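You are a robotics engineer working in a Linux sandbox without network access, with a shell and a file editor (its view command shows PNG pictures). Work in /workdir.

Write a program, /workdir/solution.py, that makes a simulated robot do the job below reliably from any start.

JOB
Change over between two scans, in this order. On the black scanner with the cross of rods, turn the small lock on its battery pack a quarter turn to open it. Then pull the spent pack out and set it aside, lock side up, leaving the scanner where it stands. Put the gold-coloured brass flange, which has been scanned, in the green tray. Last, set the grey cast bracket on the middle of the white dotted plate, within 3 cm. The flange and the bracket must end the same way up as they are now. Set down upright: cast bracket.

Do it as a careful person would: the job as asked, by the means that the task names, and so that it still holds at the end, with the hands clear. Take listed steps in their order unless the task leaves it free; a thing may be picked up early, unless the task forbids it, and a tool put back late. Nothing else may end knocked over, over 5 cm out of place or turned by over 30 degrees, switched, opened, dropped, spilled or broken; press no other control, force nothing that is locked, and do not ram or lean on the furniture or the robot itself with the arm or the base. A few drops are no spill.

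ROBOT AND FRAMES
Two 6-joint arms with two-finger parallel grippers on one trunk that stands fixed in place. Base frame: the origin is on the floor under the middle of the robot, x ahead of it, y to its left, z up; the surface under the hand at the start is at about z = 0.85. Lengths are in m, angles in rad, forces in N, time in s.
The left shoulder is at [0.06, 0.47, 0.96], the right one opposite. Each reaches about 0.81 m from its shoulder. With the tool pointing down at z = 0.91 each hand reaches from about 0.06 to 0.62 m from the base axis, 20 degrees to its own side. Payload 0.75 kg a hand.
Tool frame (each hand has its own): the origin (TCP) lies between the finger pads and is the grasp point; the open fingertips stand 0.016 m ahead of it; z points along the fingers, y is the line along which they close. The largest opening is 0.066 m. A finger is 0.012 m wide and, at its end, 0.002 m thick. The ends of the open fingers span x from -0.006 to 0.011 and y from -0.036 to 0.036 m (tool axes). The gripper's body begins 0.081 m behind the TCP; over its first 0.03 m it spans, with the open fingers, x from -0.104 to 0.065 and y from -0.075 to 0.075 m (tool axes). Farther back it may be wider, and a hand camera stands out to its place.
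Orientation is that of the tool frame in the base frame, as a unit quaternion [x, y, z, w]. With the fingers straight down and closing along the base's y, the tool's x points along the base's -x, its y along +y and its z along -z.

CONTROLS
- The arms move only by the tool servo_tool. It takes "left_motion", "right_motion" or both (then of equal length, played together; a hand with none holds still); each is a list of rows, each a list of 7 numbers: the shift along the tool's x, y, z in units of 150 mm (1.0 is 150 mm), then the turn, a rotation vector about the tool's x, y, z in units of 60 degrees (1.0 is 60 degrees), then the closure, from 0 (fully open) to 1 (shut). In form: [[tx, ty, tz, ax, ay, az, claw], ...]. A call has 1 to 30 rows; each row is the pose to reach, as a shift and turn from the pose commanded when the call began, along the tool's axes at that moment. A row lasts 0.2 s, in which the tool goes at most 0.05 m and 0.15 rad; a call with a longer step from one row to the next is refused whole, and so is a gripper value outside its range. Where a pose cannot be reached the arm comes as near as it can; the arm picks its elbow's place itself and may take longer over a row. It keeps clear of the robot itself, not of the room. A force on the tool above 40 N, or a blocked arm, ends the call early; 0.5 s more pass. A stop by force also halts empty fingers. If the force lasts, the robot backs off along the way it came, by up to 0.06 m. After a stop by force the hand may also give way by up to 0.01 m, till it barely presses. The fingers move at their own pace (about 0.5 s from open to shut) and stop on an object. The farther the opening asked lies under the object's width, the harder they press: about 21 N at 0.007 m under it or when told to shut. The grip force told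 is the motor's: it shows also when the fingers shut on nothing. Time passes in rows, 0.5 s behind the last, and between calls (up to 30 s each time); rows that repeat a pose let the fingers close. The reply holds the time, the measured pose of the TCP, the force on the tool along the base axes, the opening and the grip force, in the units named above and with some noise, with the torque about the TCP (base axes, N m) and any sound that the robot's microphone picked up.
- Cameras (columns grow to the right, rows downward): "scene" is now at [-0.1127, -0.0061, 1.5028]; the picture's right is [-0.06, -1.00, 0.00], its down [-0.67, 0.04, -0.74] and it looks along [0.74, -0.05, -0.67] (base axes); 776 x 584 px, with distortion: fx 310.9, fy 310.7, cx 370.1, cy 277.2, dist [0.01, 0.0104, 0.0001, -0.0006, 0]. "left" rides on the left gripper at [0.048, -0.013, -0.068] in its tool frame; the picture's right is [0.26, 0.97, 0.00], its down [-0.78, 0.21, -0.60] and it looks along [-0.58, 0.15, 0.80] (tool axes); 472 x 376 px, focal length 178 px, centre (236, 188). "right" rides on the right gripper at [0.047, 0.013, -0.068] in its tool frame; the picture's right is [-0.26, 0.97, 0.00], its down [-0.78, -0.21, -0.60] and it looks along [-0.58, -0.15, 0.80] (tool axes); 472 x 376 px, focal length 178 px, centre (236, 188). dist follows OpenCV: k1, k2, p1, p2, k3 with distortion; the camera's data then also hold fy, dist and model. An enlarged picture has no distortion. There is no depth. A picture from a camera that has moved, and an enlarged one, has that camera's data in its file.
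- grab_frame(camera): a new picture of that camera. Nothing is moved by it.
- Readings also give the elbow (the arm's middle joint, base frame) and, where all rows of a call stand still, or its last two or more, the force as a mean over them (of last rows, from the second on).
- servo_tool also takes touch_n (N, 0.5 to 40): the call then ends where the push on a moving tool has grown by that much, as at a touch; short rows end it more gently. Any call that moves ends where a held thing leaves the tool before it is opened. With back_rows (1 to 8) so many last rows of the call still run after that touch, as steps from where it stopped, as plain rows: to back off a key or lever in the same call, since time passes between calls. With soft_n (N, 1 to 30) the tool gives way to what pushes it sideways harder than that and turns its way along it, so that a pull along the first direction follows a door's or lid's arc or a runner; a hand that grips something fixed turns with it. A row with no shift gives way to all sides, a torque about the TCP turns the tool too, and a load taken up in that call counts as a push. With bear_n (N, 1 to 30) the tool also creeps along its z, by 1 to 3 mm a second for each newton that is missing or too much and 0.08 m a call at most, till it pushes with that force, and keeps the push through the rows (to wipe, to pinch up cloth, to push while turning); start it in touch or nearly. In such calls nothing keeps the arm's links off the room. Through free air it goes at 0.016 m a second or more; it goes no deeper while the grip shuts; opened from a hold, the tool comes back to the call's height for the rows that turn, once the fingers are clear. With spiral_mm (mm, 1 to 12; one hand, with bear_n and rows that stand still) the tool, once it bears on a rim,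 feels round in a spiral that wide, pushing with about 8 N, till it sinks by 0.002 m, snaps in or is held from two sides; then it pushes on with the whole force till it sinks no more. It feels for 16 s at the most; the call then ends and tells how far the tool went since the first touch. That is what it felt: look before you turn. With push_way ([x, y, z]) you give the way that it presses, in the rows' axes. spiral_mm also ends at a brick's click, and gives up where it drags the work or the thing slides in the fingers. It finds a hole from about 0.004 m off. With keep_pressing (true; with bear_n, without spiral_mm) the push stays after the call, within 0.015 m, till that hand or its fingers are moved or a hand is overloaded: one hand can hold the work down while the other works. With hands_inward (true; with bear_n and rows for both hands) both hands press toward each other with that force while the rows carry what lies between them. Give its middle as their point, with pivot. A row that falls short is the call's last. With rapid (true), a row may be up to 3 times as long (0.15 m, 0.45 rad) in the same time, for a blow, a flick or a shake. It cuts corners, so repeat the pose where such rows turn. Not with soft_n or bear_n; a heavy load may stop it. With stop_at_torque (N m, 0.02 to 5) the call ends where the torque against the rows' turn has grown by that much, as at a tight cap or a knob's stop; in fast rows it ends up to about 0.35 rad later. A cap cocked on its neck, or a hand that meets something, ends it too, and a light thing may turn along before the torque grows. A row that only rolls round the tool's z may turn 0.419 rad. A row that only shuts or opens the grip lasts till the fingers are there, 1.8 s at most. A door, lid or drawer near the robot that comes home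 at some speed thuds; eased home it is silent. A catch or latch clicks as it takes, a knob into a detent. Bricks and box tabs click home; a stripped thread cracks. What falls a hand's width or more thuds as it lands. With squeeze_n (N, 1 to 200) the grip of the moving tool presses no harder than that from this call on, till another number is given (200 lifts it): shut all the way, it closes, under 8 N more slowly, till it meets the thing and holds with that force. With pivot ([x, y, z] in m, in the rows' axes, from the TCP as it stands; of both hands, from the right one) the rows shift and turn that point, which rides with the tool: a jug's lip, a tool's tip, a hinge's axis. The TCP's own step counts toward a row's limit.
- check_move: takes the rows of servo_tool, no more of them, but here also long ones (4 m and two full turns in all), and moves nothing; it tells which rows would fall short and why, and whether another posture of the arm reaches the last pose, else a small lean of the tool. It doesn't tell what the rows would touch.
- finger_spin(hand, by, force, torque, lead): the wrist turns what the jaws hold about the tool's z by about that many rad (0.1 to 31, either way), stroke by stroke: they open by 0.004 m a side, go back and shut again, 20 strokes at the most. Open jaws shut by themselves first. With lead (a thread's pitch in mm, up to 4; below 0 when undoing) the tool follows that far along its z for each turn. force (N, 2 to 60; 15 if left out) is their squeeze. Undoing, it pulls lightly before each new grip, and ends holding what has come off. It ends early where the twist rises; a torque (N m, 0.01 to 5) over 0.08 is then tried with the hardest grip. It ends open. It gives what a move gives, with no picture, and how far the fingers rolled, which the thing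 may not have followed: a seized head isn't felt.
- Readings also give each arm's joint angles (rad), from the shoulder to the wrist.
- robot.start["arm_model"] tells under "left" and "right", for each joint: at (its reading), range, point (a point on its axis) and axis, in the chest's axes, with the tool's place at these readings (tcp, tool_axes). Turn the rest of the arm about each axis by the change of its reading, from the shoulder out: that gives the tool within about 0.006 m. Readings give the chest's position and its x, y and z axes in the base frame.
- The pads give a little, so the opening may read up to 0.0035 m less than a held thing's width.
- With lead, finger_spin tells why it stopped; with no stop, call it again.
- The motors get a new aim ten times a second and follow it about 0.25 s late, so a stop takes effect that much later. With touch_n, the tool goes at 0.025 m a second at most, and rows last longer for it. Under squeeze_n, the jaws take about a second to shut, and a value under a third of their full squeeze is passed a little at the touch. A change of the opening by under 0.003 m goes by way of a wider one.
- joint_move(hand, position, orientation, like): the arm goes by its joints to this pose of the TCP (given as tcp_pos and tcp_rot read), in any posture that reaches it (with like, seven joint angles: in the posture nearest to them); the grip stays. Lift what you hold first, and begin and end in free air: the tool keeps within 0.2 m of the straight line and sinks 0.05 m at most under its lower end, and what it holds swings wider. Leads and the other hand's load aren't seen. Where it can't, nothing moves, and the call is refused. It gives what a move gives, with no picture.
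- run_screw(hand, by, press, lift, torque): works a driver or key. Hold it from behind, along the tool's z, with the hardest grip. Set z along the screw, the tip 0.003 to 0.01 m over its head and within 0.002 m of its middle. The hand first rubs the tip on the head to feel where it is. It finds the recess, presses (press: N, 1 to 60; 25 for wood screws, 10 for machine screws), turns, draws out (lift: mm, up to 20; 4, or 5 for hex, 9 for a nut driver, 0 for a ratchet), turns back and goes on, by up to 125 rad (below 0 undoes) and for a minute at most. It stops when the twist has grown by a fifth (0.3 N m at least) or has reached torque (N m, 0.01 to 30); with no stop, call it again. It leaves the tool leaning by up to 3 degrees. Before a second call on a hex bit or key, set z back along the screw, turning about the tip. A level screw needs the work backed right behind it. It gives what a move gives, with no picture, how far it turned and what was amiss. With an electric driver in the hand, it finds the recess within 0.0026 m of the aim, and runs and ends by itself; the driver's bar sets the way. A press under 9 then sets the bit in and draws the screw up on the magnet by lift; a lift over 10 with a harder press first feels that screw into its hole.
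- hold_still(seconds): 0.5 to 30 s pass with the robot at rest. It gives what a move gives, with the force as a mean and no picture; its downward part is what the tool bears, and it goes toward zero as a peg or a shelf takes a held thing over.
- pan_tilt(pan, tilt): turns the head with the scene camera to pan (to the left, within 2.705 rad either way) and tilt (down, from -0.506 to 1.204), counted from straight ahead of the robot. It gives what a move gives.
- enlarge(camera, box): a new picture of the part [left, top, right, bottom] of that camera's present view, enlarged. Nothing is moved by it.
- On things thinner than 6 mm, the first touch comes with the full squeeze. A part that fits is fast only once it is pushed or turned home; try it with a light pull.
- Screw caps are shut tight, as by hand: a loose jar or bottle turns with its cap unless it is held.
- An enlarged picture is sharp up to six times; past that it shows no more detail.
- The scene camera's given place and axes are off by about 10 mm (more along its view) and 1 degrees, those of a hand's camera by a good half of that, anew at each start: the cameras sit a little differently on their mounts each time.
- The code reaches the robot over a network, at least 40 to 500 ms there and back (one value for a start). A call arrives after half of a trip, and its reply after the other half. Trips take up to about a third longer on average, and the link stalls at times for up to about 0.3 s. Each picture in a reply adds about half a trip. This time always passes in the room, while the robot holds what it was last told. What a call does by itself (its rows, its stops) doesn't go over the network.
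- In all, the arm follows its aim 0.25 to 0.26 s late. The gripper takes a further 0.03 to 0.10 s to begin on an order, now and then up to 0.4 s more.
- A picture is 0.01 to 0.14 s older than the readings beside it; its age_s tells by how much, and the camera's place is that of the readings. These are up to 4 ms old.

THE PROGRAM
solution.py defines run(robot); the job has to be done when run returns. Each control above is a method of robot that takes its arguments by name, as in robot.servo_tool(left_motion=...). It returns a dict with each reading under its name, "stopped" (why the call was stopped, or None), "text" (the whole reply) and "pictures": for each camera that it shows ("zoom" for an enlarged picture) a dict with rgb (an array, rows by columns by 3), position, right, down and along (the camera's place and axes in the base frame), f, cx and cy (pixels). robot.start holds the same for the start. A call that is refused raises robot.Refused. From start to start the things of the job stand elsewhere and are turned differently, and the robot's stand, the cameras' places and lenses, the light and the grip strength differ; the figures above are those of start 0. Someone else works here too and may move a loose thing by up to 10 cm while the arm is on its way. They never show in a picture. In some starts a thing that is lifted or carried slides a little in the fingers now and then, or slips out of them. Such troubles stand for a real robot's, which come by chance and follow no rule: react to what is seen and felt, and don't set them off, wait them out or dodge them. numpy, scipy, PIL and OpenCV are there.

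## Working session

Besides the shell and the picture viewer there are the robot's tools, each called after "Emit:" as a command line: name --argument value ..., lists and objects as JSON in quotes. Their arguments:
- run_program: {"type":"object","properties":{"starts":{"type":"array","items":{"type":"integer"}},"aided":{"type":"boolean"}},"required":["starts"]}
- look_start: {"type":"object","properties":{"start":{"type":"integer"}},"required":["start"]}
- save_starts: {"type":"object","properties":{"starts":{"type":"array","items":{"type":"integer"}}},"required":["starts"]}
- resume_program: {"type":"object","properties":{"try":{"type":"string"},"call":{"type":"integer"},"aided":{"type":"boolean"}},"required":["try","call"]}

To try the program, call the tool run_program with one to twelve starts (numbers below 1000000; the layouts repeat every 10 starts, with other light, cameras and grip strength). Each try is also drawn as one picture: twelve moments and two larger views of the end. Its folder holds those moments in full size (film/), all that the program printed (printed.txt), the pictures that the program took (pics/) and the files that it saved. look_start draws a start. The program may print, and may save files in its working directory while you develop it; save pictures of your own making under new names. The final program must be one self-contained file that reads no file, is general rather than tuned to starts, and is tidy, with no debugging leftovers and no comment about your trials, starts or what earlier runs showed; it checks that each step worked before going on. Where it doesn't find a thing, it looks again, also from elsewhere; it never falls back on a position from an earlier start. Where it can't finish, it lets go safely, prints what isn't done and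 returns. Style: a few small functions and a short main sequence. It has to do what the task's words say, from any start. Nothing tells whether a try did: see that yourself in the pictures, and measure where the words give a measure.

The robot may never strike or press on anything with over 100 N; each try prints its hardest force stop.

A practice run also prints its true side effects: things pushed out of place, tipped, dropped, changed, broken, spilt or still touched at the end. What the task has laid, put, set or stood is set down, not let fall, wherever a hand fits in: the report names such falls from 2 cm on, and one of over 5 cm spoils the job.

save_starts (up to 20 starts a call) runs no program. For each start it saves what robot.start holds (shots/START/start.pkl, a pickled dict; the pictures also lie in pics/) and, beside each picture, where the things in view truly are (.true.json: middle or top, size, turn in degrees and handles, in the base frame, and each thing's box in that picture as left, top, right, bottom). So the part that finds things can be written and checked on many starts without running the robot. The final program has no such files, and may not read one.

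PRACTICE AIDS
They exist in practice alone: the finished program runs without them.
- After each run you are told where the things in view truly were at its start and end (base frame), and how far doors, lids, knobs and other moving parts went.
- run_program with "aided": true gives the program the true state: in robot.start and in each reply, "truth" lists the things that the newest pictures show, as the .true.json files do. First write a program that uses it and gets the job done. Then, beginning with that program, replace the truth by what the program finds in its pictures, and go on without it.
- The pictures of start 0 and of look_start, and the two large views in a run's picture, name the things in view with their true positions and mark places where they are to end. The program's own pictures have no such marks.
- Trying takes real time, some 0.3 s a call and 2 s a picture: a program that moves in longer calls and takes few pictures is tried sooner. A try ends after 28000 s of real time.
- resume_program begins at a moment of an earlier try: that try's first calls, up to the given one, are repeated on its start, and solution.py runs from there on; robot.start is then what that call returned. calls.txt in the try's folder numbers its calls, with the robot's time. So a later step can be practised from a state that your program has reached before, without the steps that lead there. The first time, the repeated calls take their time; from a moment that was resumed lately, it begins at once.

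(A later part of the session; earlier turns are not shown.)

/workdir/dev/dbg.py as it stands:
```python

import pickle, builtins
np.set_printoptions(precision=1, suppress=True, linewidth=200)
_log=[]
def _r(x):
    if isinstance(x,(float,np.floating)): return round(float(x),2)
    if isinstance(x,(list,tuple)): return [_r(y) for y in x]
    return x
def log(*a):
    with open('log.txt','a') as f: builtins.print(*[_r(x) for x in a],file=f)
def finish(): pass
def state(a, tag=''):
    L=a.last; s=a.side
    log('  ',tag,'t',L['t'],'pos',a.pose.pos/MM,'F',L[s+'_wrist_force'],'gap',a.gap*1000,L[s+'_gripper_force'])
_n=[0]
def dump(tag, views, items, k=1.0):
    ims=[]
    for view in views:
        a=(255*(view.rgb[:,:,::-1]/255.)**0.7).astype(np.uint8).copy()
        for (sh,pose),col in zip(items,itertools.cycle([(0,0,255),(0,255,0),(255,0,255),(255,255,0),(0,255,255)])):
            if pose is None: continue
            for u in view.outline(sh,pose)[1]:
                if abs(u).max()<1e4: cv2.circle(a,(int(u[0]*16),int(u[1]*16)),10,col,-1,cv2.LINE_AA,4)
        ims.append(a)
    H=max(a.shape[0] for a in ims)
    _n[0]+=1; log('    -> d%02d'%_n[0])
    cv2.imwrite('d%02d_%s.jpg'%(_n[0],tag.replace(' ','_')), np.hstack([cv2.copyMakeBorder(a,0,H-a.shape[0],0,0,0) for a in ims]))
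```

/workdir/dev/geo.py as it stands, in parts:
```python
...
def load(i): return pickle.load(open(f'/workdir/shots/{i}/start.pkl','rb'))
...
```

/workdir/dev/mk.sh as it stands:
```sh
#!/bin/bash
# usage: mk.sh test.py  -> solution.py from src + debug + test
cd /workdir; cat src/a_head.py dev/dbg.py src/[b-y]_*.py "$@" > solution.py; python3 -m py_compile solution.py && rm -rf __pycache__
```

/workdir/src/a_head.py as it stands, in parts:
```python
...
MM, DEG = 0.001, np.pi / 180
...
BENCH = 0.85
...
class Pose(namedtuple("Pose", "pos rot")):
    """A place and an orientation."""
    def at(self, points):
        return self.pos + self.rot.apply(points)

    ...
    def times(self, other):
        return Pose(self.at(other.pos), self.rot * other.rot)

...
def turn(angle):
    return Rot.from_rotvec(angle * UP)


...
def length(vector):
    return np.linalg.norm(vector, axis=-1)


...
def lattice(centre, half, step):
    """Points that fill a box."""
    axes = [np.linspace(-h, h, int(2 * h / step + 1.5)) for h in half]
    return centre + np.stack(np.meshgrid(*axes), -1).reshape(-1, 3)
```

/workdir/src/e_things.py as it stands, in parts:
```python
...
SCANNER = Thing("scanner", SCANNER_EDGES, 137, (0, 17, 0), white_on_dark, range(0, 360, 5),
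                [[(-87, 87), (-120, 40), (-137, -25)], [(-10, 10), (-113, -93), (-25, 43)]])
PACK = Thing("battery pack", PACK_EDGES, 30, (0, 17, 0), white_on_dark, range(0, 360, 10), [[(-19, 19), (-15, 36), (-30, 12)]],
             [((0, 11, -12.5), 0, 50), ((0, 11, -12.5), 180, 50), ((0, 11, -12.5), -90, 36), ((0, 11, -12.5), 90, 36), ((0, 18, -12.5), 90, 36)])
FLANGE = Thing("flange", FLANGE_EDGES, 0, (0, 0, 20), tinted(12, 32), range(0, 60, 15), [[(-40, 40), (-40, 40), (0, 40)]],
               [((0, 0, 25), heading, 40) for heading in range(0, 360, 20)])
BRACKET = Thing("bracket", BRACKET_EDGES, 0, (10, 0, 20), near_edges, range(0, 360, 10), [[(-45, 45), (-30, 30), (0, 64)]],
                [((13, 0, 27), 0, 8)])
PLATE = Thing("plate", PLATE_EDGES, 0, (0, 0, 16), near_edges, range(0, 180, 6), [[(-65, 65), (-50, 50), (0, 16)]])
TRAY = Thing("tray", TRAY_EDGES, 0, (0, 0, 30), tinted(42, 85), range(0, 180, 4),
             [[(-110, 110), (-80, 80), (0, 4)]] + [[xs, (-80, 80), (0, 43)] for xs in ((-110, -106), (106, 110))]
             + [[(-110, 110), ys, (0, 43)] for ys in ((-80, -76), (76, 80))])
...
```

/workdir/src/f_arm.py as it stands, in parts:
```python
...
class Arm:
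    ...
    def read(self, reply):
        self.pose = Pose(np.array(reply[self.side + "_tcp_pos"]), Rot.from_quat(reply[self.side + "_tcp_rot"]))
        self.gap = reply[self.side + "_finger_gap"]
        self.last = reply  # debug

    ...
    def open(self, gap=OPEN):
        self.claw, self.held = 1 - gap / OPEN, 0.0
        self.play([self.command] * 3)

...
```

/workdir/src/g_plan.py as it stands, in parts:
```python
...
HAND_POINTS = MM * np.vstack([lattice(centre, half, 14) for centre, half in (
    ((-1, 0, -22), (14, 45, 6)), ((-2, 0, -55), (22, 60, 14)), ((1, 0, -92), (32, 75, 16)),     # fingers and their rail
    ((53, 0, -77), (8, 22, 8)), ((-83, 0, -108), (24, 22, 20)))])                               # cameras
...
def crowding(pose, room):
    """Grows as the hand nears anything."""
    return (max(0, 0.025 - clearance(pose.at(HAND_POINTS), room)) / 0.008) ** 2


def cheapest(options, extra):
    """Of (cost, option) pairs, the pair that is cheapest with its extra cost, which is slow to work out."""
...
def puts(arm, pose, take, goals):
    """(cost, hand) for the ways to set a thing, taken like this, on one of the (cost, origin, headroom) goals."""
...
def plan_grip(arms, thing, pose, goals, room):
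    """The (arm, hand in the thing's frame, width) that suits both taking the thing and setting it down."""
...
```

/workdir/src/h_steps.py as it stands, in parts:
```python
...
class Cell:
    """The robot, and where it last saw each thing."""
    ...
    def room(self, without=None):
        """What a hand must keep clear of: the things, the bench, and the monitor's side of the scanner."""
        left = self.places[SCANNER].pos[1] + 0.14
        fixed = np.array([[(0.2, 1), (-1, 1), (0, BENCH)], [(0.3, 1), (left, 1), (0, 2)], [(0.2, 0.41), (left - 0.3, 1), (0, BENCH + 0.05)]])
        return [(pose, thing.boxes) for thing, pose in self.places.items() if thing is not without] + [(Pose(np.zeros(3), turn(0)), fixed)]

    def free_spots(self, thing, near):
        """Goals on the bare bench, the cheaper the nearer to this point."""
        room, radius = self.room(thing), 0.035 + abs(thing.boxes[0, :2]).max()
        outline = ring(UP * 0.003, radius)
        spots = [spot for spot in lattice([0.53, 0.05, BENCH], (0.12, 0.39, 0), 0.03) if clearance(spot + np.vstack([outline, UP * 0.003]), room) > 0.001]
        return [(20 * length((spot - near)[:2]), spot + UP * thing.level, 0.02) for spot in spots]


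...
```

```bash
cd /workdir; cat src/h_steps.py; cat runs/014_start3/log.txt; ls runs/014_start3
```

```text
# ---------------------------------------------------------------- the job

class Cell:
    """The robot, and where it last saw each thing."""

    def __init__(self, robot):
        self.head, self.left, self.right = Head(robot), Arm(robot, "left"), Arm(robot, "right")
        self.places = {}

    def glance(self, thing):
        """Looks round the thing's last place; gives None if it doesn't show there."""
        pose = self.head.find(thing, [self.places[thing].pos], 0.14) if thing in self.places else None
        if pose:
            self.places[thing] = pose
        return pose

    def find(self, thing):
        """Where the thing is now: if need be, with the arms out of the way and the head turned."""
        pose = self.glance(thing)
        for pan in (0.1, -0.15, 0.3):
            if not pose:
                self.left.park()
                self.right.park()
                self.head.face(pan)
                pose = self.head.find(thing, [(0.52, 0.25), (0.5, -0.22)], 0.27)
        if not pose:
            raise Failed(f"the {thing.name} is not to be seen standing on the bench")
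        self.places[thing] = pose
        return pose

    def room(self, without=None):
        """What a hand must keep clear of: the things, the bench, and the monitor's side of the scanner."""
        left = self.places[SCANNER].pos[1] + 0.14
        fixed = np.array([[(0.2, 1), (-1, 1), (0, BENCH)], [(0.3, 1), (left, 1), (0, 2)], [(0.2, 0.41), (left - 0.3, 1), (0, BENCH + 0.05)]])
        return [(pose, thing.boxes) for thing, pose in self.places.items() if thing is not without] + [(Pose(np.zeros(3), turn(0)), fixed)]

    def free_spots(self, thing, near):
        """Goals on the bare bench, the cheaper the nearer to this point."""
        room, radius = self.room(thing), 0.035 + abs(thing.boxes[0, :2]).max()
        outline = ring(UP * 0.003, radius)
        spots = [spot for spot in lattice([0.53, 0.05, BENCH], (0.12, 0.39, 0), 0.03) if clearance(spot + np.vstack([outline, UP * 0.003]), room) > 0.001]
        return [(20 * length((spot - near)[:2]), spot + UP * thing.level, 0.02) for spot in spots]


def approach(cell, thing, plan):
    """Brings a hand close over the thing, following it if it is moved. plan(pose) gives the arm and its pose on the
    thing (in the thing's frame) and may give more. Gives the thing's exact pose and that plan."""
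    pose = cell.find(thing)
    for _ in range(5):
        arm, grip, *_ = plan(pose)
        (cell.left if arm is cell.right else cell.right).park()
        arm.travel(arm.backed(pose.times(grip), 0.075))
        seen = cell.glance(thing)
        if seen and length(seen.pos - pose.pos) > 0.025:
            pose = seen
            continue
        pose = arm.locate(thing, seen or pose, 0.055)
        if pose:
            if seen and thing is not PACK:
                cell.head.agree(seen.at(thing.anchor), pose.at(thing.anchor))
            cell.places[thing] = pose
            chosen = plan(pose)
            if chosen[0] is not arm:
                continue
            arm.travel(arm.backed(pose.times(chosen[1]), 0.065))
            arm.settle(arm.backed(pose.times(chosen[1]), 0.032), within=4 * MM)
            pose = arm.locate(thing, pose, 0.008)
        if pose:
            cell.places[thing] = pose
            return pose, chosen
        arm.park()
        pose = cell.find(thing)
    raise Failed(f"the hand camera doesn't find the {thing.name}")


def lock_angle(arm, scanner):
    """How far the lock's wing is turned from shut."""
    whole = arm.picture()
    close = arm.closer(whole, scanner.pos, 560)
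    _, pack = refine(SCANNER.edges, [whole, close], scanner, [4 * MM] * 3 + [3 * DEG] * 3)
    guesses = search(WING_EDGES, close, pack.pos[None], [pack.rot * turn(angle * DEG) for angle in range(-6, 100, 3)], 2)
    match, wing = best_fit(WING_EDGES, [close], guesses, [0.6 * MM] * 3 + [DEG, DEG, 5 * DEG])
    log("  wing", match, wrap(wing.yaw - pack.yaw) / DEG)
    dump("wing", [close], [(WING_EDGES, wing), (SCANNER.edges, pack)])
    return wrap(wing.yaw - pack.yaw)


def open_lock(cell):
    arm = cell.left

    def plan(scanner):
        option = plan_pinch(arm, scanner, cell.room())
        return arm, scanner.inverse().times(pinch(scanner, *option, 0)), option

    for _ in range(5):
        scanner, (_, _, option) = approach(cell, SCANNER, plan)
        angle = lock_angle(arm, scanner)
        if angle > 82 * DEG:
            return
        poses = [pinch(scanner, *option, a) for a in np.linspace(angle, 93 * DEG, 7)]
        arm.move(arm.backed(poses[0], 0.028))
        arm.open(0.014 + 0.007 * abs(poses[0].rot.apply([0, 1, 0])[2]))
        arm.settle(poses[0].shifted(-0.013 * poses[0].axis), within=1.5 * MM)
        arm.settle(poses[0], within=3 * MM, pace=0.2, tries=1)
        state(arm, "down")
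        if 0.001 < arm.shut() < 0.011:
            state(arm, "shut")
            arm.move(*poses[1:], pace=0.5)
        state(arm, "turned")
        arm.open(0.016)
        arm.move(arm.backed(arm.pose, 0.04), pace=0.5)
        arm.open()
        scanner = arm.locate(SCANNER, scanner, 0.012)
        if scanner and lock_angle(arm, scanner) > 82 * DEG:
            cell.places[SCANNER] = scanner
            return
    raise Failed("the lock doesn't open")


def take(cell, thing, arms, goals, seen_as):
    """Grips the thing and lifts it a little. Gives the arm, and its pose in the thing's frame."""
    pose, (arm, grip, width) = approach(cell, seen_as, lambda pose: plan_grip(arms, thing, pose, goals(), cell.room(thing)))
    target = pose.times(grip)
    arm.settle(arm.backed(target, 0.014), within=3 * MM)
    arm.settle(target, within=3 * MM, pace=0.25, tries=2)
    arm.held, before = width, arm.pose
    arm.shut()
    state(arm, "gripped")
    if arm.gap > width + 0.006:
        raise Slipped
    gripped = arm.pose
    arm.move(*(arm.within_reach(gripped.shifted(UP * lift)) for lift in (0.01, 0.022)), pace=0.25)
    state(arm, "lifted")
    return arm, pose.inverse().times(Pose(before.pos, gripped.rot))


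def set_down(arm, put):
    """Lowers the load till it stands, lets go and draws back."""
    arm.settle(put.shifted(UP * 0.012), within=4 * MM, pace=0.3, tries=2)
    for _ in range(5):
        target = Pose(np.r_[put.pos[:2], min(put.pos[2] - 0.008, arm.pose.pos[2] - 0.012)], put.rot)
        arm.move(target, pace=0.12)
        log("  lowered", (arm.pose.pos - put.pos) / MM, (arm.pose.pos[2] - target.pos[2]) / MM)
        if arm.pose.pos[2] > target.pos[2] + 0.006:
            break
    arm.play([arm.command.shifted(UP * (arm.pose.pos[2] - target.pos[2] - 0.003))])
    arm.open()
    arm.move(arm.backed(arm.pose, 0.03), arm.backed(arm.pose, 0.07), pace=0.5)


def carry(cell, arm, thing, grip, goals, onto):
    """Carries the held thing low over its goal, following that if it is moved. Gives the pose to set it down in."""
    load = grip.local(thing.edges.points[::3])
    for _ in range(3):
        room, pose = cell.room(thing), arm.pose.times(grip.inverse())
        options = [(cost + crowding(put, room), put) for cost, put in puts(arm, pose, arm.pose, goals()) if cost < np.inf]
        for cost, put in sorted(options, key=lambda pair: pair[0]):
            way = route(arm, put, load, room)
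            if way:
                break
        else:
            raise Failed(f"there is no clear way for the {thing.name}")
        log("carry", thing.name, cost, put.times(grip.inverse()).pos / MM, "rise", (way[0].pos[2] - put.pos[2]) / MM, "clear", clearance(put.at(HAND_POINTS), room) / MM)
        arm.move(*way, pace=0.6)
        known = cell.places.get(onto)
        if not onto or not cell.glance(onto) or length((cell.places[onto].pos - known.pos)[:2]) < 0.012:
            break
    return put


def bring(cell, thing, arms, goals, is_there, onto=None):
    """Takes the thing to one of its goals, again and again till it is seen to be there."""
    for _ in range(6):
        try:
            seated = thing is PACK and PACK not in cell.places
            arm, grip = take(cell, thing, arms, goals, SCANNER if seated else thing)
            cell.places[thing] = arm.pose.times(grip.inverse())
            put = carry(cell, arm, thing, grip, goals, onto)
            set_down(arm, put)
            cell.places[thing] = put.times(grip.inverse())
            pose = arm.locate(thing, cell.places[thing], 0.02)
            if pose and is_there(pose):
                cell.places[thing] = pose
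                return
        except Slipped:
            log("SLIPPED", thing.name)
            for arm in arms:
                arm.open()
                arm.park()
    raise Failed(f"the {thing.name} doesn't stay where it belongs")


def remove_pack(cell):
    for thing in (TRAY, PLATE, FLANGE, BRACKET):
        cell.find(thing)
    seat = cell.places[SCANNER].pos
    bring(cell, PACK, [cell.left], lambda: [goal for goal in cell.free_spots(PACK, seat) if length((goal[1] - seat)[:2]) > 0.12],
          lambda pose: abs(pose.pos[2] - BENCH - PACK.level) < 0.015)


def stopovers(cell, thing):
    """Goals within reach of both hands, for when the true goal is too far for the one that holds the thing."""
    return [(cost + 12, *rest) for cost, *rest in cell.free_spots(thing, [0.45, 0, BENCH])]


def move_flange(cell):
    def goals():
        offsets = lattice(UP * 0.004, (0.045, 0.016, 0), 0.016)
        return [(20 * abs(x) + 60 * abs(y), cell.places[TRAY].at([x, y, z]), 0.055) for x, y, z in offsets] + stopovers(cell, FLANGE)

    cell.find(TRAY)
    bring(cell, FLANGE, [cell.right, cell.left], goals, lambda pose: (abs(cell.places[TRAY].local(pose.pos)) < (0.08, 0.05, 0.025)).all(), TRAY)


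def move_bracket(cell):
    def goals():
        return [(0, cell.places[PLATE].at(PLATE.anchor), 0.025)] + stopovers(cell, BRACKET)

    cell.find(PLATE)
    bring(cell, BRACKET, [cell.right], goals, lambda pose: length((pose.pos - cell.places[PLATE].pos)[:2]) < 0.018, PLATE)


def get_ready(cell):
    for arm in (cell.left, cell.right):
        arm.park()
        arm.calibrate()


def run(robot):
    cell = Cell(robot)
    steps = [(get_ready, "getting ready"), (open_lock, "opening the lock"), (remove_pack, "setting the pack aside"),
             (move_flange, "putting the flange in the tray"), (move_bracket, "setting the bracket on the plate")]
    try:
        while steps:
            log("=====", steps[0][1], cell.left.last["t"], cell.right.last["t"])
            steps[0][0](cell)
            steps.pop(0)
    except (Failed, robot.Refused) as trouble:
        print(f"Stopped, as {trouble}. Not done: {', '.join(name for _, name in steps)}.")
    for arm in (cell.left, cell.right):
        arm.park()
    finish()
===== getting ready 0.0 0.0
fingers left 0.7
mount left [-2.7 -3.6  7.5] [ 0.4  0.3 -0. ]
fingers right 0.77
mount right [-2.6  2.7  9.5] [ 0.3  0.7 -0.4]
===== opening the lock 9.7 19.4
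  head scanner 0.7 0.75 [588.7 350.4 996.2] 49.47
    -> d01
plan pinch 0.5 [10.0, -2.75, 1] [48.07, 49.22, 54.58]
  head scanner 0.7 0.75 [588.7 350.4 996.2] 49.47
    -> d02
  hand scanner 0.67 [585.6 344.9 986.6] 50.7 lean [-0.2  0.7  0. ] off [-3.1 -5.5 -9.5]
    -> d03
  head mount [-0.7  0.4 -0.2]
plan pinch 0.4 [8.0, -3.47, 1] [46.09, 47.15, 55.9]
  settle [-0.7 -0.  -1.3] [ 0.2  0.3 -0. ]
  hand scanner 0.75 [584.8 344.3 986.2] 50.74 lean [ 0.   0.6 -0. ] off [ 0.6 -0.2 -0.3]
    -> d04
  wing 0.53 0.23
    -> d05
  settle [-0.2 -0.8 -0.7] [-0. -0. -0.]
  settle [0.5 1.  0.7] [-0.1 -0.2  0.2]
   down t 56.9 pos [ 581.1  343.5 1006.1] F [13.0, -4.1, 7.4] gap 14.7 0.0
   shut t 58.3 pos [ 581.2  343.5 1006.1] F [1.9, -2.7, 1.8] gap 3.5 33.2
   turned t 66.0 pos [ 581.5  343.4 1007.2] F [-21.4, 5.7, -8.4] gap 3.0 33.1
  hand scanner 0.6 [586.1 345.7 986.7] 53.53 lean [-0.5  1.2  0. ] off [2.  1.4 0.6]
    -> d06
  wing 0.55 90.37
    -> d07
===== setting the pack aside 71.5 36.6
  head tray 0.71 0.71 [501.8  96.2 850.1] 3.17
    -> d08
  head plate 0.6 0.55 [535.2 -90.7 850.6] 0.02
    -> d09
  head flange 0.69 0.73 [535.4 -90.9 866.8] 60.06
    -> d10
  head bracket 0.65 0.64 [ 377.6 -145.6  841.8] -65.53
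    -> d11
  head scanner 0.7 0.76 [583.3 345.5 986.3] 52.31
    -> d12
plan grip battery pack inf None
calls.txt
d01_head_scanner.jpg
d02_head_scanner.jpg
d03_hand_scanner.jpg
d04_hand_scanner.jpg
d05_wing.jpg
d06_hand_scanner.jpg
d07_wing.jpg
d08_head_tray.jpg
d09_head_plate.jpg
d10_head_flange.jpg
d11_head_bracket.jpg
d12_head_scanner.jpg
film
film.png
log.txt
pics
printed.txt
solution.py
```

```bash
cd /workdir; cat > dev/off.py <<'EOF'
# offline planning harness
import glob, pickle, time
src = open('src/a_head.py').read() + "\ndef log(*a): print(*a)\ndef dump(*a): pass\ndef state(*a): pass\ndef finish(): pass\nnp.set_printoptions(precision=1, suppress=True, linewidth=200)\n" + ''.join(open(f).read() for f in sorted(glob.glob('src/[b-y]_*.py')))
exec(src)
class R: start = pickle.load(open('shots/0/start.pkl','rb'))
LAY = {
0: ((.692,.276,-94),(.54,-.09),(.395,.114,167),(.376,-.219,174)),
1: ((.604,.372,-6),(.54,-.09),(.383,.128,9),(.33,-.141,-63)),
2: ((.614,.343,78),(.54,-.19),(.418,.056,5),(.365,-.224,61)),
3: ((.586,.345,49),(.54,-.09),(.503,.097,-177),(.374,-.142,-66)),
4: ((.589,.229,33),(.54,-.19),(.366,-.058,-97),(.356,-.239,-91)),
5: ((.617,.201,102),(.54,-.19),(.375,.005,-107),(.333,-.206,116)),
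6: ((.669,.354,90),(.59,-.14),(.622,.075,143),(.448,-.246,148)),
7: ((.712,.226,95),(.54,-.29),(.525,-.045,-34),(.339,-.253,84)),
8: ((.576,.33,43),(.54,-.19),(.564,.017,-116),(.33,-.32,12)),
9: ((.622,.292,79),(.54,-.09),(.414,.144,41),(.425,-.195,-2))}
def mkcell(n):
    s,p,t,b = LAY[n]
    c = Cell(R)
    c.places = {SCANNER: Pose(np.array([s[0],s[1],BENCH+.137]),turn(s[2]*DEG)), PLATE: Pose(np.array([*p,BENCH]),turn(0)), FLANGE: Pose(np.array([*p,BENCH+.016]),turn(0)),
      TRAY: Pose(np.array([*t[:2],BENCH]),turn(t[2]*DEG)), BRACKET: Pose(np.array([*b[:2],BENCH]),turn(b[2]*DEG))}
    return c
EOF
cat > dev/t1.py <<'EOF'
exec(open('dev/off.py').read())
for n in range(10):
    c=mkcell(n); seat=c.places[SCANNER].pos
    g=c.free_spots(PACK, seat); g2=[x for x in g if length((x[1]-seat)[:2])>0.12]
    print(n,len(g),len(g2))
    t=time.time()
    try: plan_grip([c.left],PACK,c.places[SCANNER],g2,c.room(PACK))
    except Failed as e: print(e)
    print(time.time()-t)
EOF
ls shots | head -30; python3 dev/t1.py
```

```text
0
1
10
11
12
13
14
15
16
18
19
2
3
4
5
6
7
8
9
0 49 49
plan grip battery pack 15.064351091747678 ('left', np.float64(42.00000000000002), np.float64(-4.000000000000009), 0.036000000000000004, np.float64(4.25617829910098))
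0.29686832427978516
1 60 60
plan grip battery pack 6.832244852618005 ('left', np.float64(24.00000000000002), np.float64(-6.000000000000001), 0.05, np.float64(30.86453336723125))
0.5289402008056641
2 37 35
plan grip battery pack 3.506807082632983 ('left', np.float64(11.999999999999986), np.float64(-11.999999999999996), 0.036000000000000004, np.float64(34.6666614193498))
0.24384522438049316
3 42 42
plan grip battery pack inf None
the battery pack is out of reach
0.3190948963165283
4 26 26
plan grip battery pack 7.113052872891812 ('left', np.float64(24.000000000000004), np.float64(-56.999999999999986), 0.036000000000000004, np.float64(26.264809784561916))
0.3042316436767578
5 33 32
plan grip battery pack 6.630848007397603 ('left', np.float64(27.00000000000001), np.float64(12.000000000000004), 0.036000000000000004, np.float64(29.781267607574136))
0.3938460350036621
6 42 42
plan grip battery pack 3.9760497025086523 ('left', np.float64(24.000000000000004), np.float64(0.0), 0.036000000000000004, np.float64(30.86453336723125))
0.3779885768890381
7 29 29
plan grip battery pack 7.268961171509879 ('left', np.float64(48.000000000000014), np.float64(5.000000000000007), 0.036000000000000004, np.float64(21.053672078720087))
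0.0687723159790039
8 13 13
plan grip battery pack 5.249434132838546 ('left', np.float64(5.999999999999843), np.float64(-46.999999999999986), 0.036000000000000004, np.float64(36.2132342882626))
0.30187034606933594
9 42 42
plan grip battery pack 4.2256682494161755 ('left', np.float64(21.00000000000002), np.float64(-10.999999999999998), 0.036000000000000004, np.float64(31.89746321743179))
0.2334275245666504
```

View /workdir/runs/014_start3/film.png

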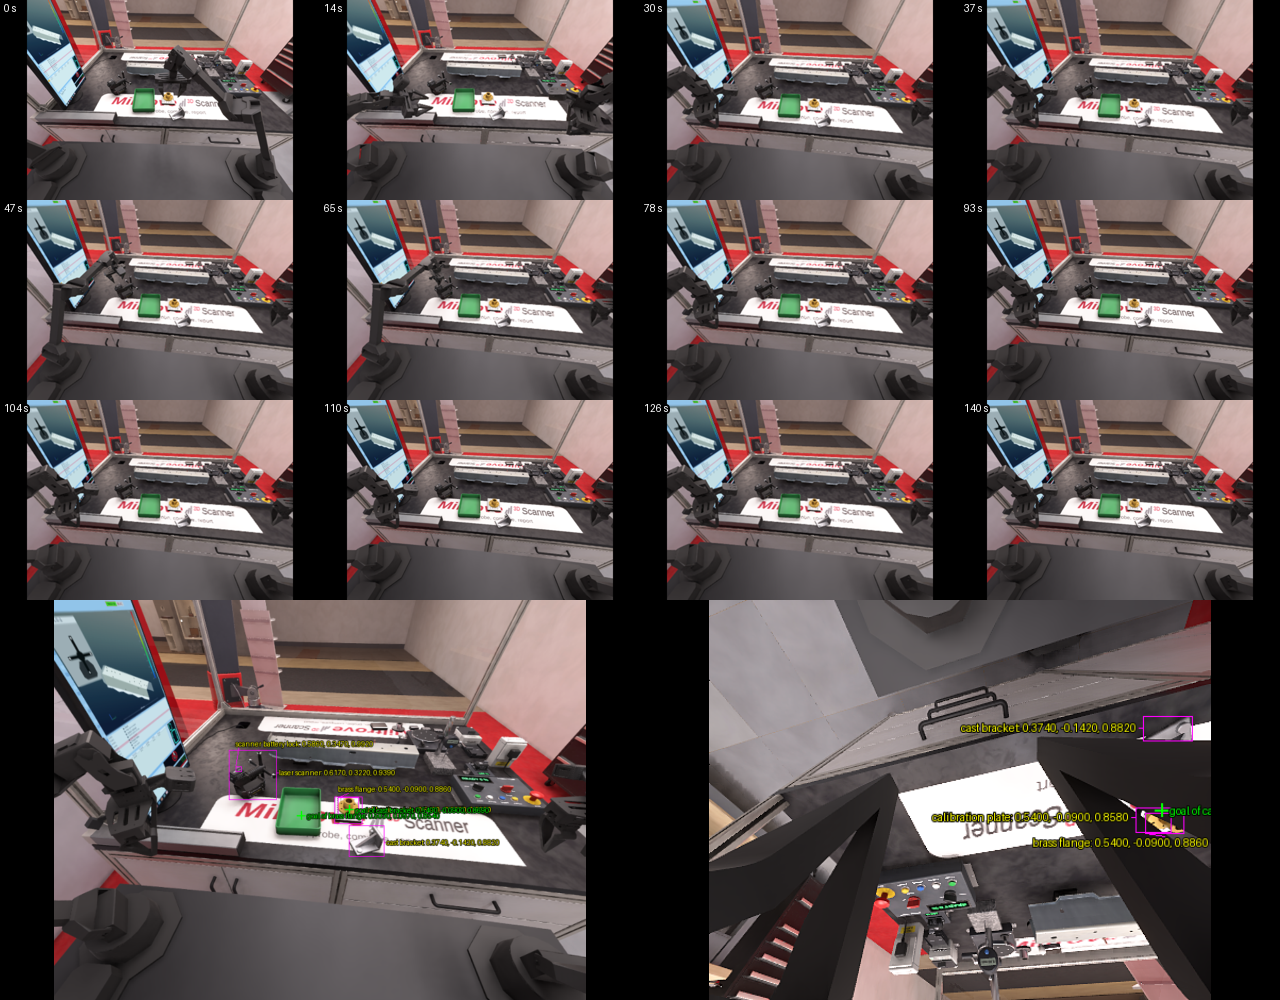

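```bash
cd /workdir; cat >> dev/off.py <<'EOF'
def topview(c, pts=(), hands=()):
    S=520; im=np.full((int(.62*S),int(1.15*S),3),255,np.uint8)
    P=lambda p:(int((0.62-p[1])*S),int((0.85-p[0])*S))
    for pose,boxes in c.room():
        for b in boxes:
            if b[2][1]==BENCH: continue
            q=[P(pose.at([x,y,0])) for x,y in ((b[0][0],b[1][0]),(b[0][1],b[1][0]),(b[0][1],b[1][1]),(b[0][0],b[1][1]))]
            cv2.polylines(im,[np.array(q)],True,(0,0,0),1)
    for p,col in pts: cv2.circle(im,P(p),2,col,-1)
    for h in hands:
        for p in h.at(HAND_POINTS): cv2.circle(im,P(p),0,(255,0,0),-1)
        cv2.circle(im,P(h.pos),4,(255,0,255),-1)
    cv2.rectangle(im,(0,0),im.shape[1::-1],(0,0,0))
    return im
def sheet(ims,cols=3):
    while len(ims)%cols: ims.append(np.zeros_like(ims[0]))
    cv2.imwrite('pics/m.png',np.vstack([np.hstack(ims[i:i+cols]) for i in range(0,len(ims),cols)]))
EOF
python3 - <<'EOF'
import re
s=open('/workdir/src/h_steps.py').read()
s=s.replace("[(0.2, 0.41), (left - 0.3, 1), (0, BENCH + 0.05)]","[(0.2, 0.38), (left - 0.32, 1), (0, BENCH + 0.05)]")
s=s.replace("0.035 + abs(thing.boxes[0, :2]).max()","0.015 + abs(thing.boxes[0, :2]).max()")
s=s.replace("lattice([0.53, 0.05, BENCH], (0.12, 0.39, 0), 0.03)","lattice([0.52, 0.05, BENCH], (0.12, 0.4, 0), 0.02)")
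open('/workdir/src/h_steps.py','w').write(s)
EOF
cat > dev/t1.py <<'EOF'
exec(open('dev/off.py').read())
ims=[]
for n in range(10):
    c=mkcell(n); seat=c.places[SCANNER].pos
    t=time.time()
    g=c.free_spots(PACK, seat); g2=[x for x in g if length((x[1]-seat)[:2])>0.12]
    print(n,len(g),len(g2)); hands=[]
    try:
        arm,grip,w=plan_grip([c.left],PACK,c.places[SCANNER],g2,c.room(PACK))
        take=c.places[SCANNER].times(grip)
        cost,put=cheapest(puts(arm,c.places[SCANNER],take,g2),lambda put:crowding(put,c.room(PACK))); hands=[put]
    except Failed as e: print(e)
    print(time.time()-t)
    ims.append(topview(c,[(x[1],(0,160,0)) for x in g2],hands))
sheet(ims)
EOF
python3 dev/t1.py
```

```text
0 164 164
plan grip battery pack 13.360549103098107 ('left', np.float64(38.99999999999998), np.float64(-4.0000000000000115), 0.036000000000000004, np.float64(5.992271515354059))
1.0912096500396729
1 191 191
plan grip battery pack 4.450841373885456 ('left', np.float64(17.999999999999986), np.float64(-6.0), 0.05, np.float64(32.87722596925444))
1.8084561824798584
2 169 161
plan grip battery pack 2.8034595900962413 ('left', np.float64(11.999999999999986), np.float64(-11.999999999999996), 0.036000000000000004, np.float64(34.6666614193498))
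0.9785196781158447
3 136 130
plan grip battery pack 2.8780520048987435 ('left', np.float64(11.999999999999986), np.float64(-41.0), 0.036000000000000004, np.float64(34.6666614193498))
2.320347785949707
4 126 122
plan grip battery pack 3.35483104057073 ('left', np.float64(17.999999999999947), np.float64(-56.999999999999986), 0.036000000000000004, np.float64(32.87722596925444))
1.6764378547668457
5 137 130
plan grip battery pack 4.320507758411531 ('left', np.float64(29.99999999999998), np.float64(12.000000000000005), 0.036000000000000004, np.float64(28.650635094610944))
1.0659575462341309
6 197 192
plan grip battery pack 3.7041378933378546 ('left', np.float64(27.00000000000001), np.float64(0.0), 0.036000000000000004, np.float64(29.781267607574136))
1.2357580661773682
7 131 123
plan grip battery pack 7.278562725587616 ('left', np.float64(48.000000000000014), np.float64(5.000000000000007), 0.036000000000000004, np.float64(21.053672078720087))
0.43647217750549316
8 112 106
plan grip battery pack 3.0690222730554053 ('left', np.float64(8.999999999999984), np.float64(-46.99999999999999), 0.036000000000000004, np.float64(35.471429399435905))
2.9110071659088135
9 154 147
plan grip battery pack 3.233275882685277 ('left', np.float64(17.999999999999947), np.float64(-10.999999999999988), 0.036000000000000004, np.float64(32.87722596925444))
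1.0064735412597656
```

View /workdir/pics/m.png

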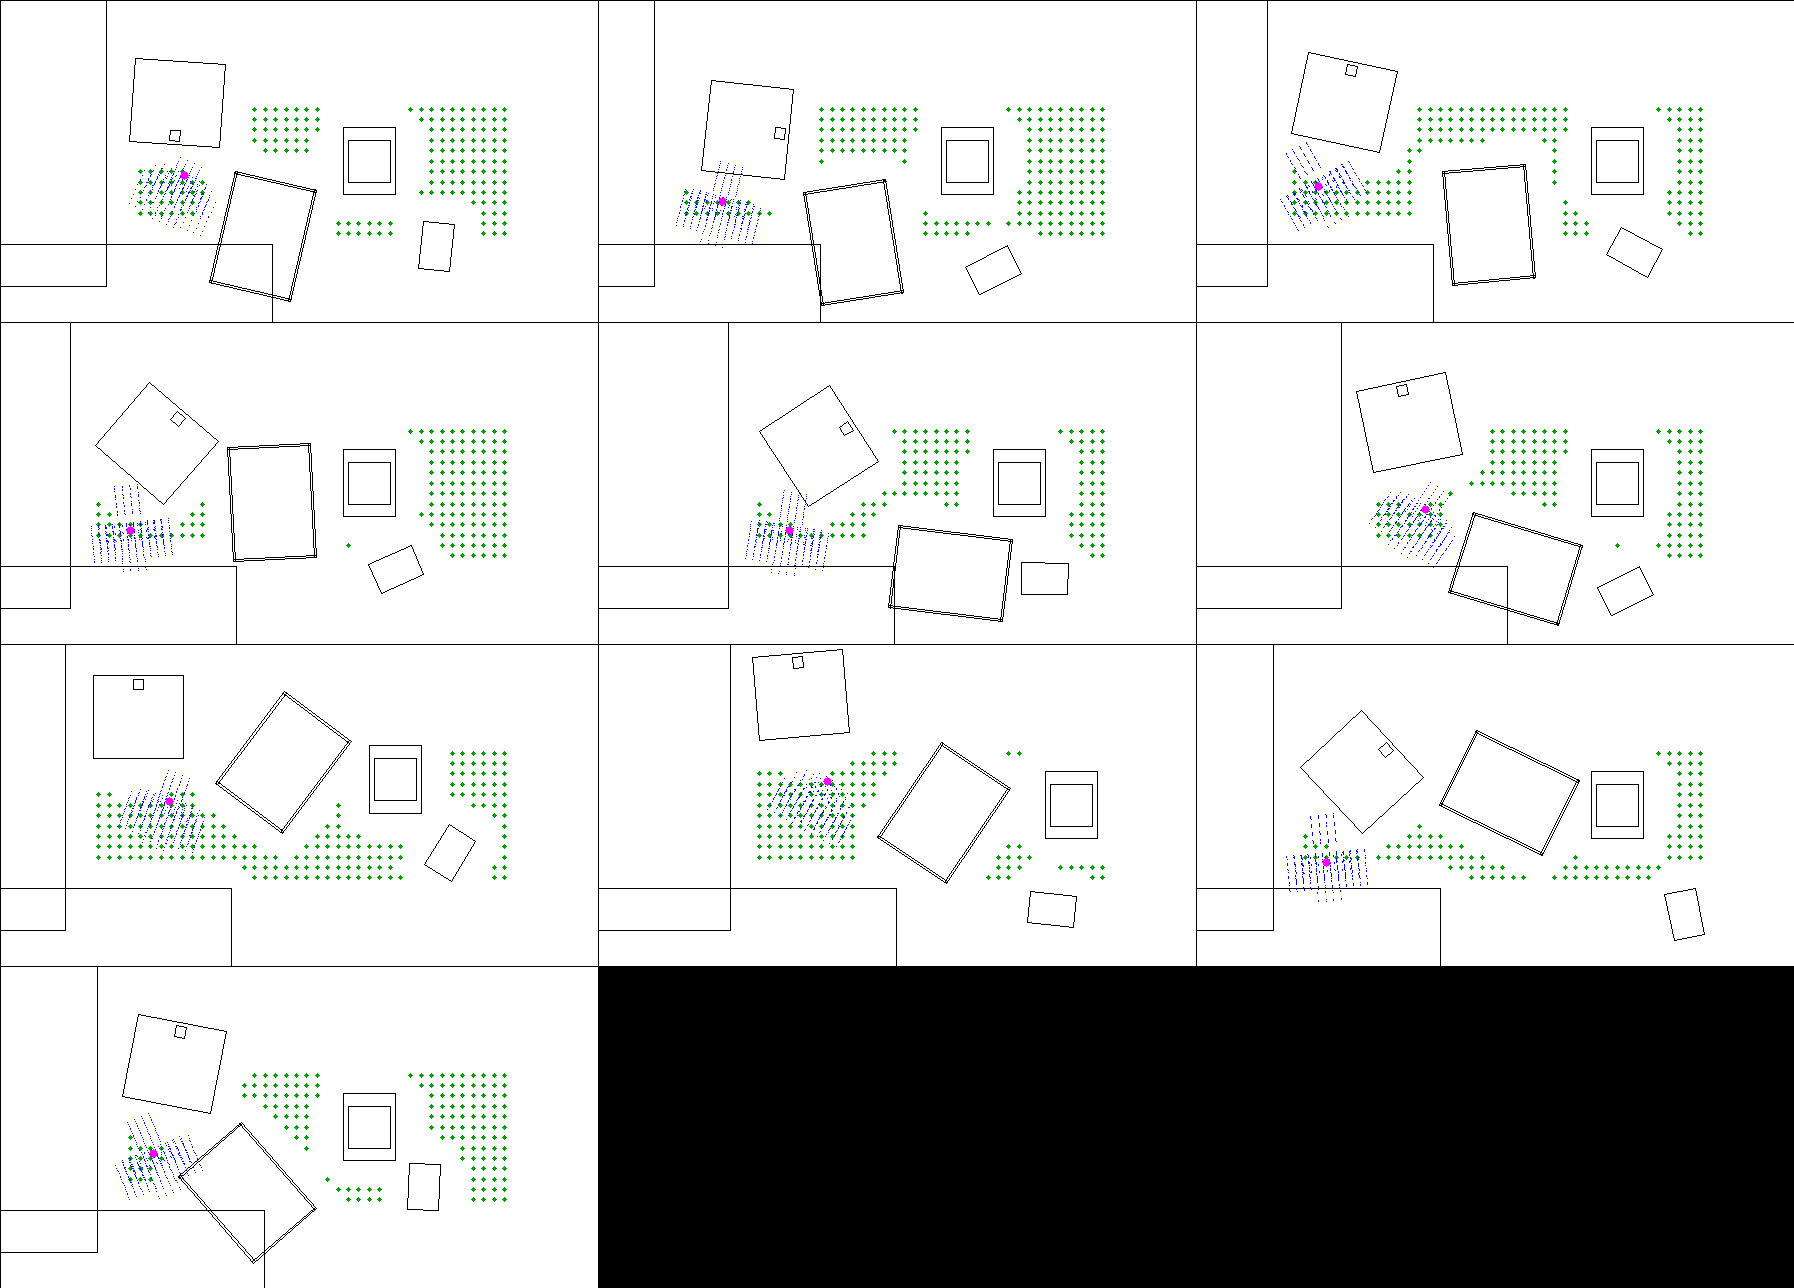

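```bash
cd /workdir; dev/mk.sh
```

```text
(no output)
```

Emit:
run_program --starts '[3]'

```text
start 3: the program ran to its end; ended at 301 s after 189 calls; force stops 0; side effects: none; picture: runs/015_start3/film.png
truly, at the start (base frame, m): scanner battery lock middle [0.586, 0.345, 0.992], turned to 0.0 degrees (shut 0.0, open 90.0); laser scanner middle [0.616, 0.32, 0.939], turned 49.0 degrees; brass flange middle [0.54, -0.09, 0.886], turned 0.0 degrees; pass tray top [0.503, 0.097, 0.854], turned -177.0 degrees; cast bracket middle [0.374, -0.142, 0.882], turned -66.0 degrees; calibration plate middle [0.54, -0.09, 0.858], turned 0.0 degrees; upright monitor middle [0.54, 0.661, 1.185], turned 0.0 degrees; parts tray middle [0.503, 0.097, 0.872], turned -177.0 degrees
truly, at the end (base frame, m): scanner battery lock middle [0.46, 0.372, 0.885], turned to 89.9 degrees (shut 0.0, open 90.0); laser scanner middle [0.615, 0.324, 0.939], turned 53.0 degrees; brass flange middle [0.429, 0.092, 0.874], turned 11.0 degrees; pass tray top [0.493, 0.099, 0.854], turned -177.0 degrees; cast bracket middle [0.542, -0.086, 0.898], turned 41.0 degrees; calibration plate middle [0.54, -0.09, 0.858], turned 0.0 degrees; battery pack middle [0.449, 0.371, 0.865], turned 96.0 degrees
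truly, parts that move: scanner battery lock turns from 0 (shut) to 90 (open) degrees: 0 at the start, 0 to 90 on the way, 89.9 at the end; scan button slides from 0 (shut) to 3 (open) mm: -0 at the start, -0 to -0 on the way, -0 at the end; clear button slides from 0 (shut) to 3 (open) mm: -0 at the start, -0 to -0 on the way, -0 at the end; print button slides from 0 (shut) to 3 (open) mm: -0 at the start, -0 to -0 on the way, -0 at the end; mode dial turns from -55 (shut) to 55 (open) degrees: -55 at the start, -55 to -55 on the way, -55 at the end; light button slides from 0 (shut) to 3 (open) mm: -0 at the start, -0 to -0 on the way, -0 at the end; cell top drawer slides from 0 (shut) to 400 (open) mm: 0 at the start, 0 to 0 on the way, 0 at the end
```

```bash
cd /workdir; sed -n '/setting the pack/,$p' runs/015_start3/log.txt | grep -v -- '->'; cat runs/015_start3/printed.txt
```

```text
===== setting the pack aside 73.4 37.5
  head tray 0.71 0.71 [501.3  96.3 850.1] 3.18
  head plate 0.59 0.55 [534.4 -90.4 850.8] 0.09
  head flange 0.7 0.72 [534.8 -90.8 866.8] 0.06
  head bracket 0.64 0.64 [ 377.2 -145.5  841.8] -65.54
  head scanner 0.71 0.76 [582.6 346.  986. ] 53.18
plan grip battery pack 2.8 ['left', 12.0, -36.82, 0.04, 34.67]
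  head scanner 0.7 0.76 [582.6 346.  985.9] 53.18
  hand scanner 0.49 [585.4 346.3 986.8] 54.56 lean [-0.2  0.6  0. ] off [2.8 0.3 0.8]
  head mount [-0.6  0.4 -0.2]
plan grip battery pack 2.81 ['left', 12.0, -35.44, 0.04, 34.67]
  settle [ 1.  -0.6  1.9] [ 0.1 -0.3  0.5]
  hand scanner 0.61 [585.3 345.6 986.6] 54.44 lean [-0.4  0.7  0. ] off [ 0.9 -0.3 -0. ]
  settle [-0.5  0.2 -0.7] [ 0.   0.4 -0.1]
  settle [-0.1  1.1  0.4] [-0.1 -0.2  0.2]
   gripped t 160.1 pos [576.  352.7 983.3] F [6.0, 1.2, 10.6] gap 35.2 32.5
   lifted t 161.9 pos [ 573.9  352.7 1001.2] F [-10.6, 2.2, -10.1] gap 35.2 32.7
carry battery pack 2.56 [460. 370. 880.] rise 133.96 clear 23.89
  settle [-0.2  0.  -0. ] [-0.2 -0.6  0.1]
  lowered [ 2.8 -0.2 -0.1] 7.86
  hand battery pack 0.74 [463.4 372.2 880.6] 96.76 lean [-1.2  1.7  0. ] off [3.4 2.2 0.6]
===== putting the flange in the tray 177.3 143.5
  head tray 0.71 0.71 [502.5  95.7 850.8] 3.13
  head flange 0.69 0.73 [535.8 -91.4 867.6] 0.05
plan grip flange 7.42 ['right', 36.0, 40.05, 0.04, 39.53]
  head flange 0.62 0.61 [535.7 -91.4 867.7] 59.98
  hand flange 0.77 [540.7 -85.2 871.1] 60.56 lean [-0.4  1.2  0. ] off [5.  6.1 3.3]
  head mount [-0.4  0.1 -0.2]
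plan grip flange 7.42 ['right', 36.0, 40.56, 0.04, 41.79]
  settle [-0.5  0.3  0.1] [-0.   0.2  0.2]
  hand flange 0.76 [539.9 -86.4 869.8] 60.5 lean [-0.3  1.4  0. ] off [ 1.5 -0.4 -0.1]
  settle [ 1.2 -0.1 -1.5] [ 0.1 -0.2  0.1]
  settle [-0.3  0.5 -0.4] [ 0.2 -0.2 -0.2]
   gripped t 216.1 pos [535.8 -88.1 902.4] F [-13.2, -10.8, 1.0] gap 39.1 32.8
   lifted t 217.9 pos [533.4 -90.3 906. ] F [0.1, -1.3, -13.4] gap 39.1 33.1
carry flange 5.81 [458.4  77.3 854.8] rise 60.0 clear 11.66
  head tray 0.41 0.42 [461.4  98.4 853.8] 4.07
carry flange 2.98 [431.5  96.3 857.8] rise 66.03 clear 16.14
  head tray 0.36 0.34 [368.1  95.  857.2] 0.34
  head tray 0.34 0.37 [431.5  98.6 852.7] 3.09
  settle [ 2.4 -1.   2.6] [ 0.3 -0.2  0.1]
  lowered [2.4 1.7 7.5] 15.53
  hand flange 0.71 [428.   97.3 858.6] 71.93 lean [-0.8  1.2  0. ] off [-3.4  1.   0.9]
===== setting the bracket on the plate 193.7 236.7
  head plate 0.73 0.65 [539.5 -85.7 852.6] 0.24
  head bracket 0.65 0.62 [ 381.4 -141.2  843.5] -65.38
plan grip bracket 1.32 ['right', 25.0, -65.38, 0.01, 38.55]
  head bracket 0.59 0.6 [ 381.4 -141.2  843.6] -65.36
  hand bracket 0.7 [ 373.2 -137.6  849.4] -65.33 lean [ 0.7  1.3 -0. ] off [-8.2  3.6  5.9]
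  head mount [-0.7 -0.1 -0. ]
plan grip bracket 1.32 ['right', 25.0, -65.33, 0.01, 44.26]
  settle [0.1 0.7 1.3] [ 0.6 -0.5  0.2]
  hand bracket 0.69 [ 372.8 -138.1  849.1] -65.35 lean [ 0.9  1.2 -0. ] off [ 2.3 -1.9 -0.1]
  settle [ 0.4 -0.1  1. ] [ 0.  -0.2 -0.1]
  settle [ 0.4  0.4 -0.5] [-0.1  0.2 -0. ]
   gripped t 265.7 pos [ 376.7 -146.9  882.6] F [1.6, 3.4, 5.6] gap 7.6 32.7
   lifted t 267.5 pos [ 374.4 -148.8  894.6] F [-1.0, -1.4, -12.1] gap 7.6 33.4
carry bracket 0.0 [539.5 -85.7 868.6] rise 20.0 clear 43.24
  head plate 0.58 0.54 [533.6 -82.5 850. ] 0.3
  head plate 0.5 0.42 [533.2 -82.6 850.7] -179.7
  head plate 0.43 0.36 [510.3 -83.6 847.8] -0.18
  settle [-0.2 -0.9 -2. ] [0.1 0.3 0.2]
  lowered [ 1.2  2.  -2.3] 5.74
  lowered [ 2.2  2.5 -3.2] 11.1
  hand bracket 0.7 [543.9 -80.3 868.6] 41.58 lean [-0.8  1.5  0. ] off [4.4 5.4 0. ]
```

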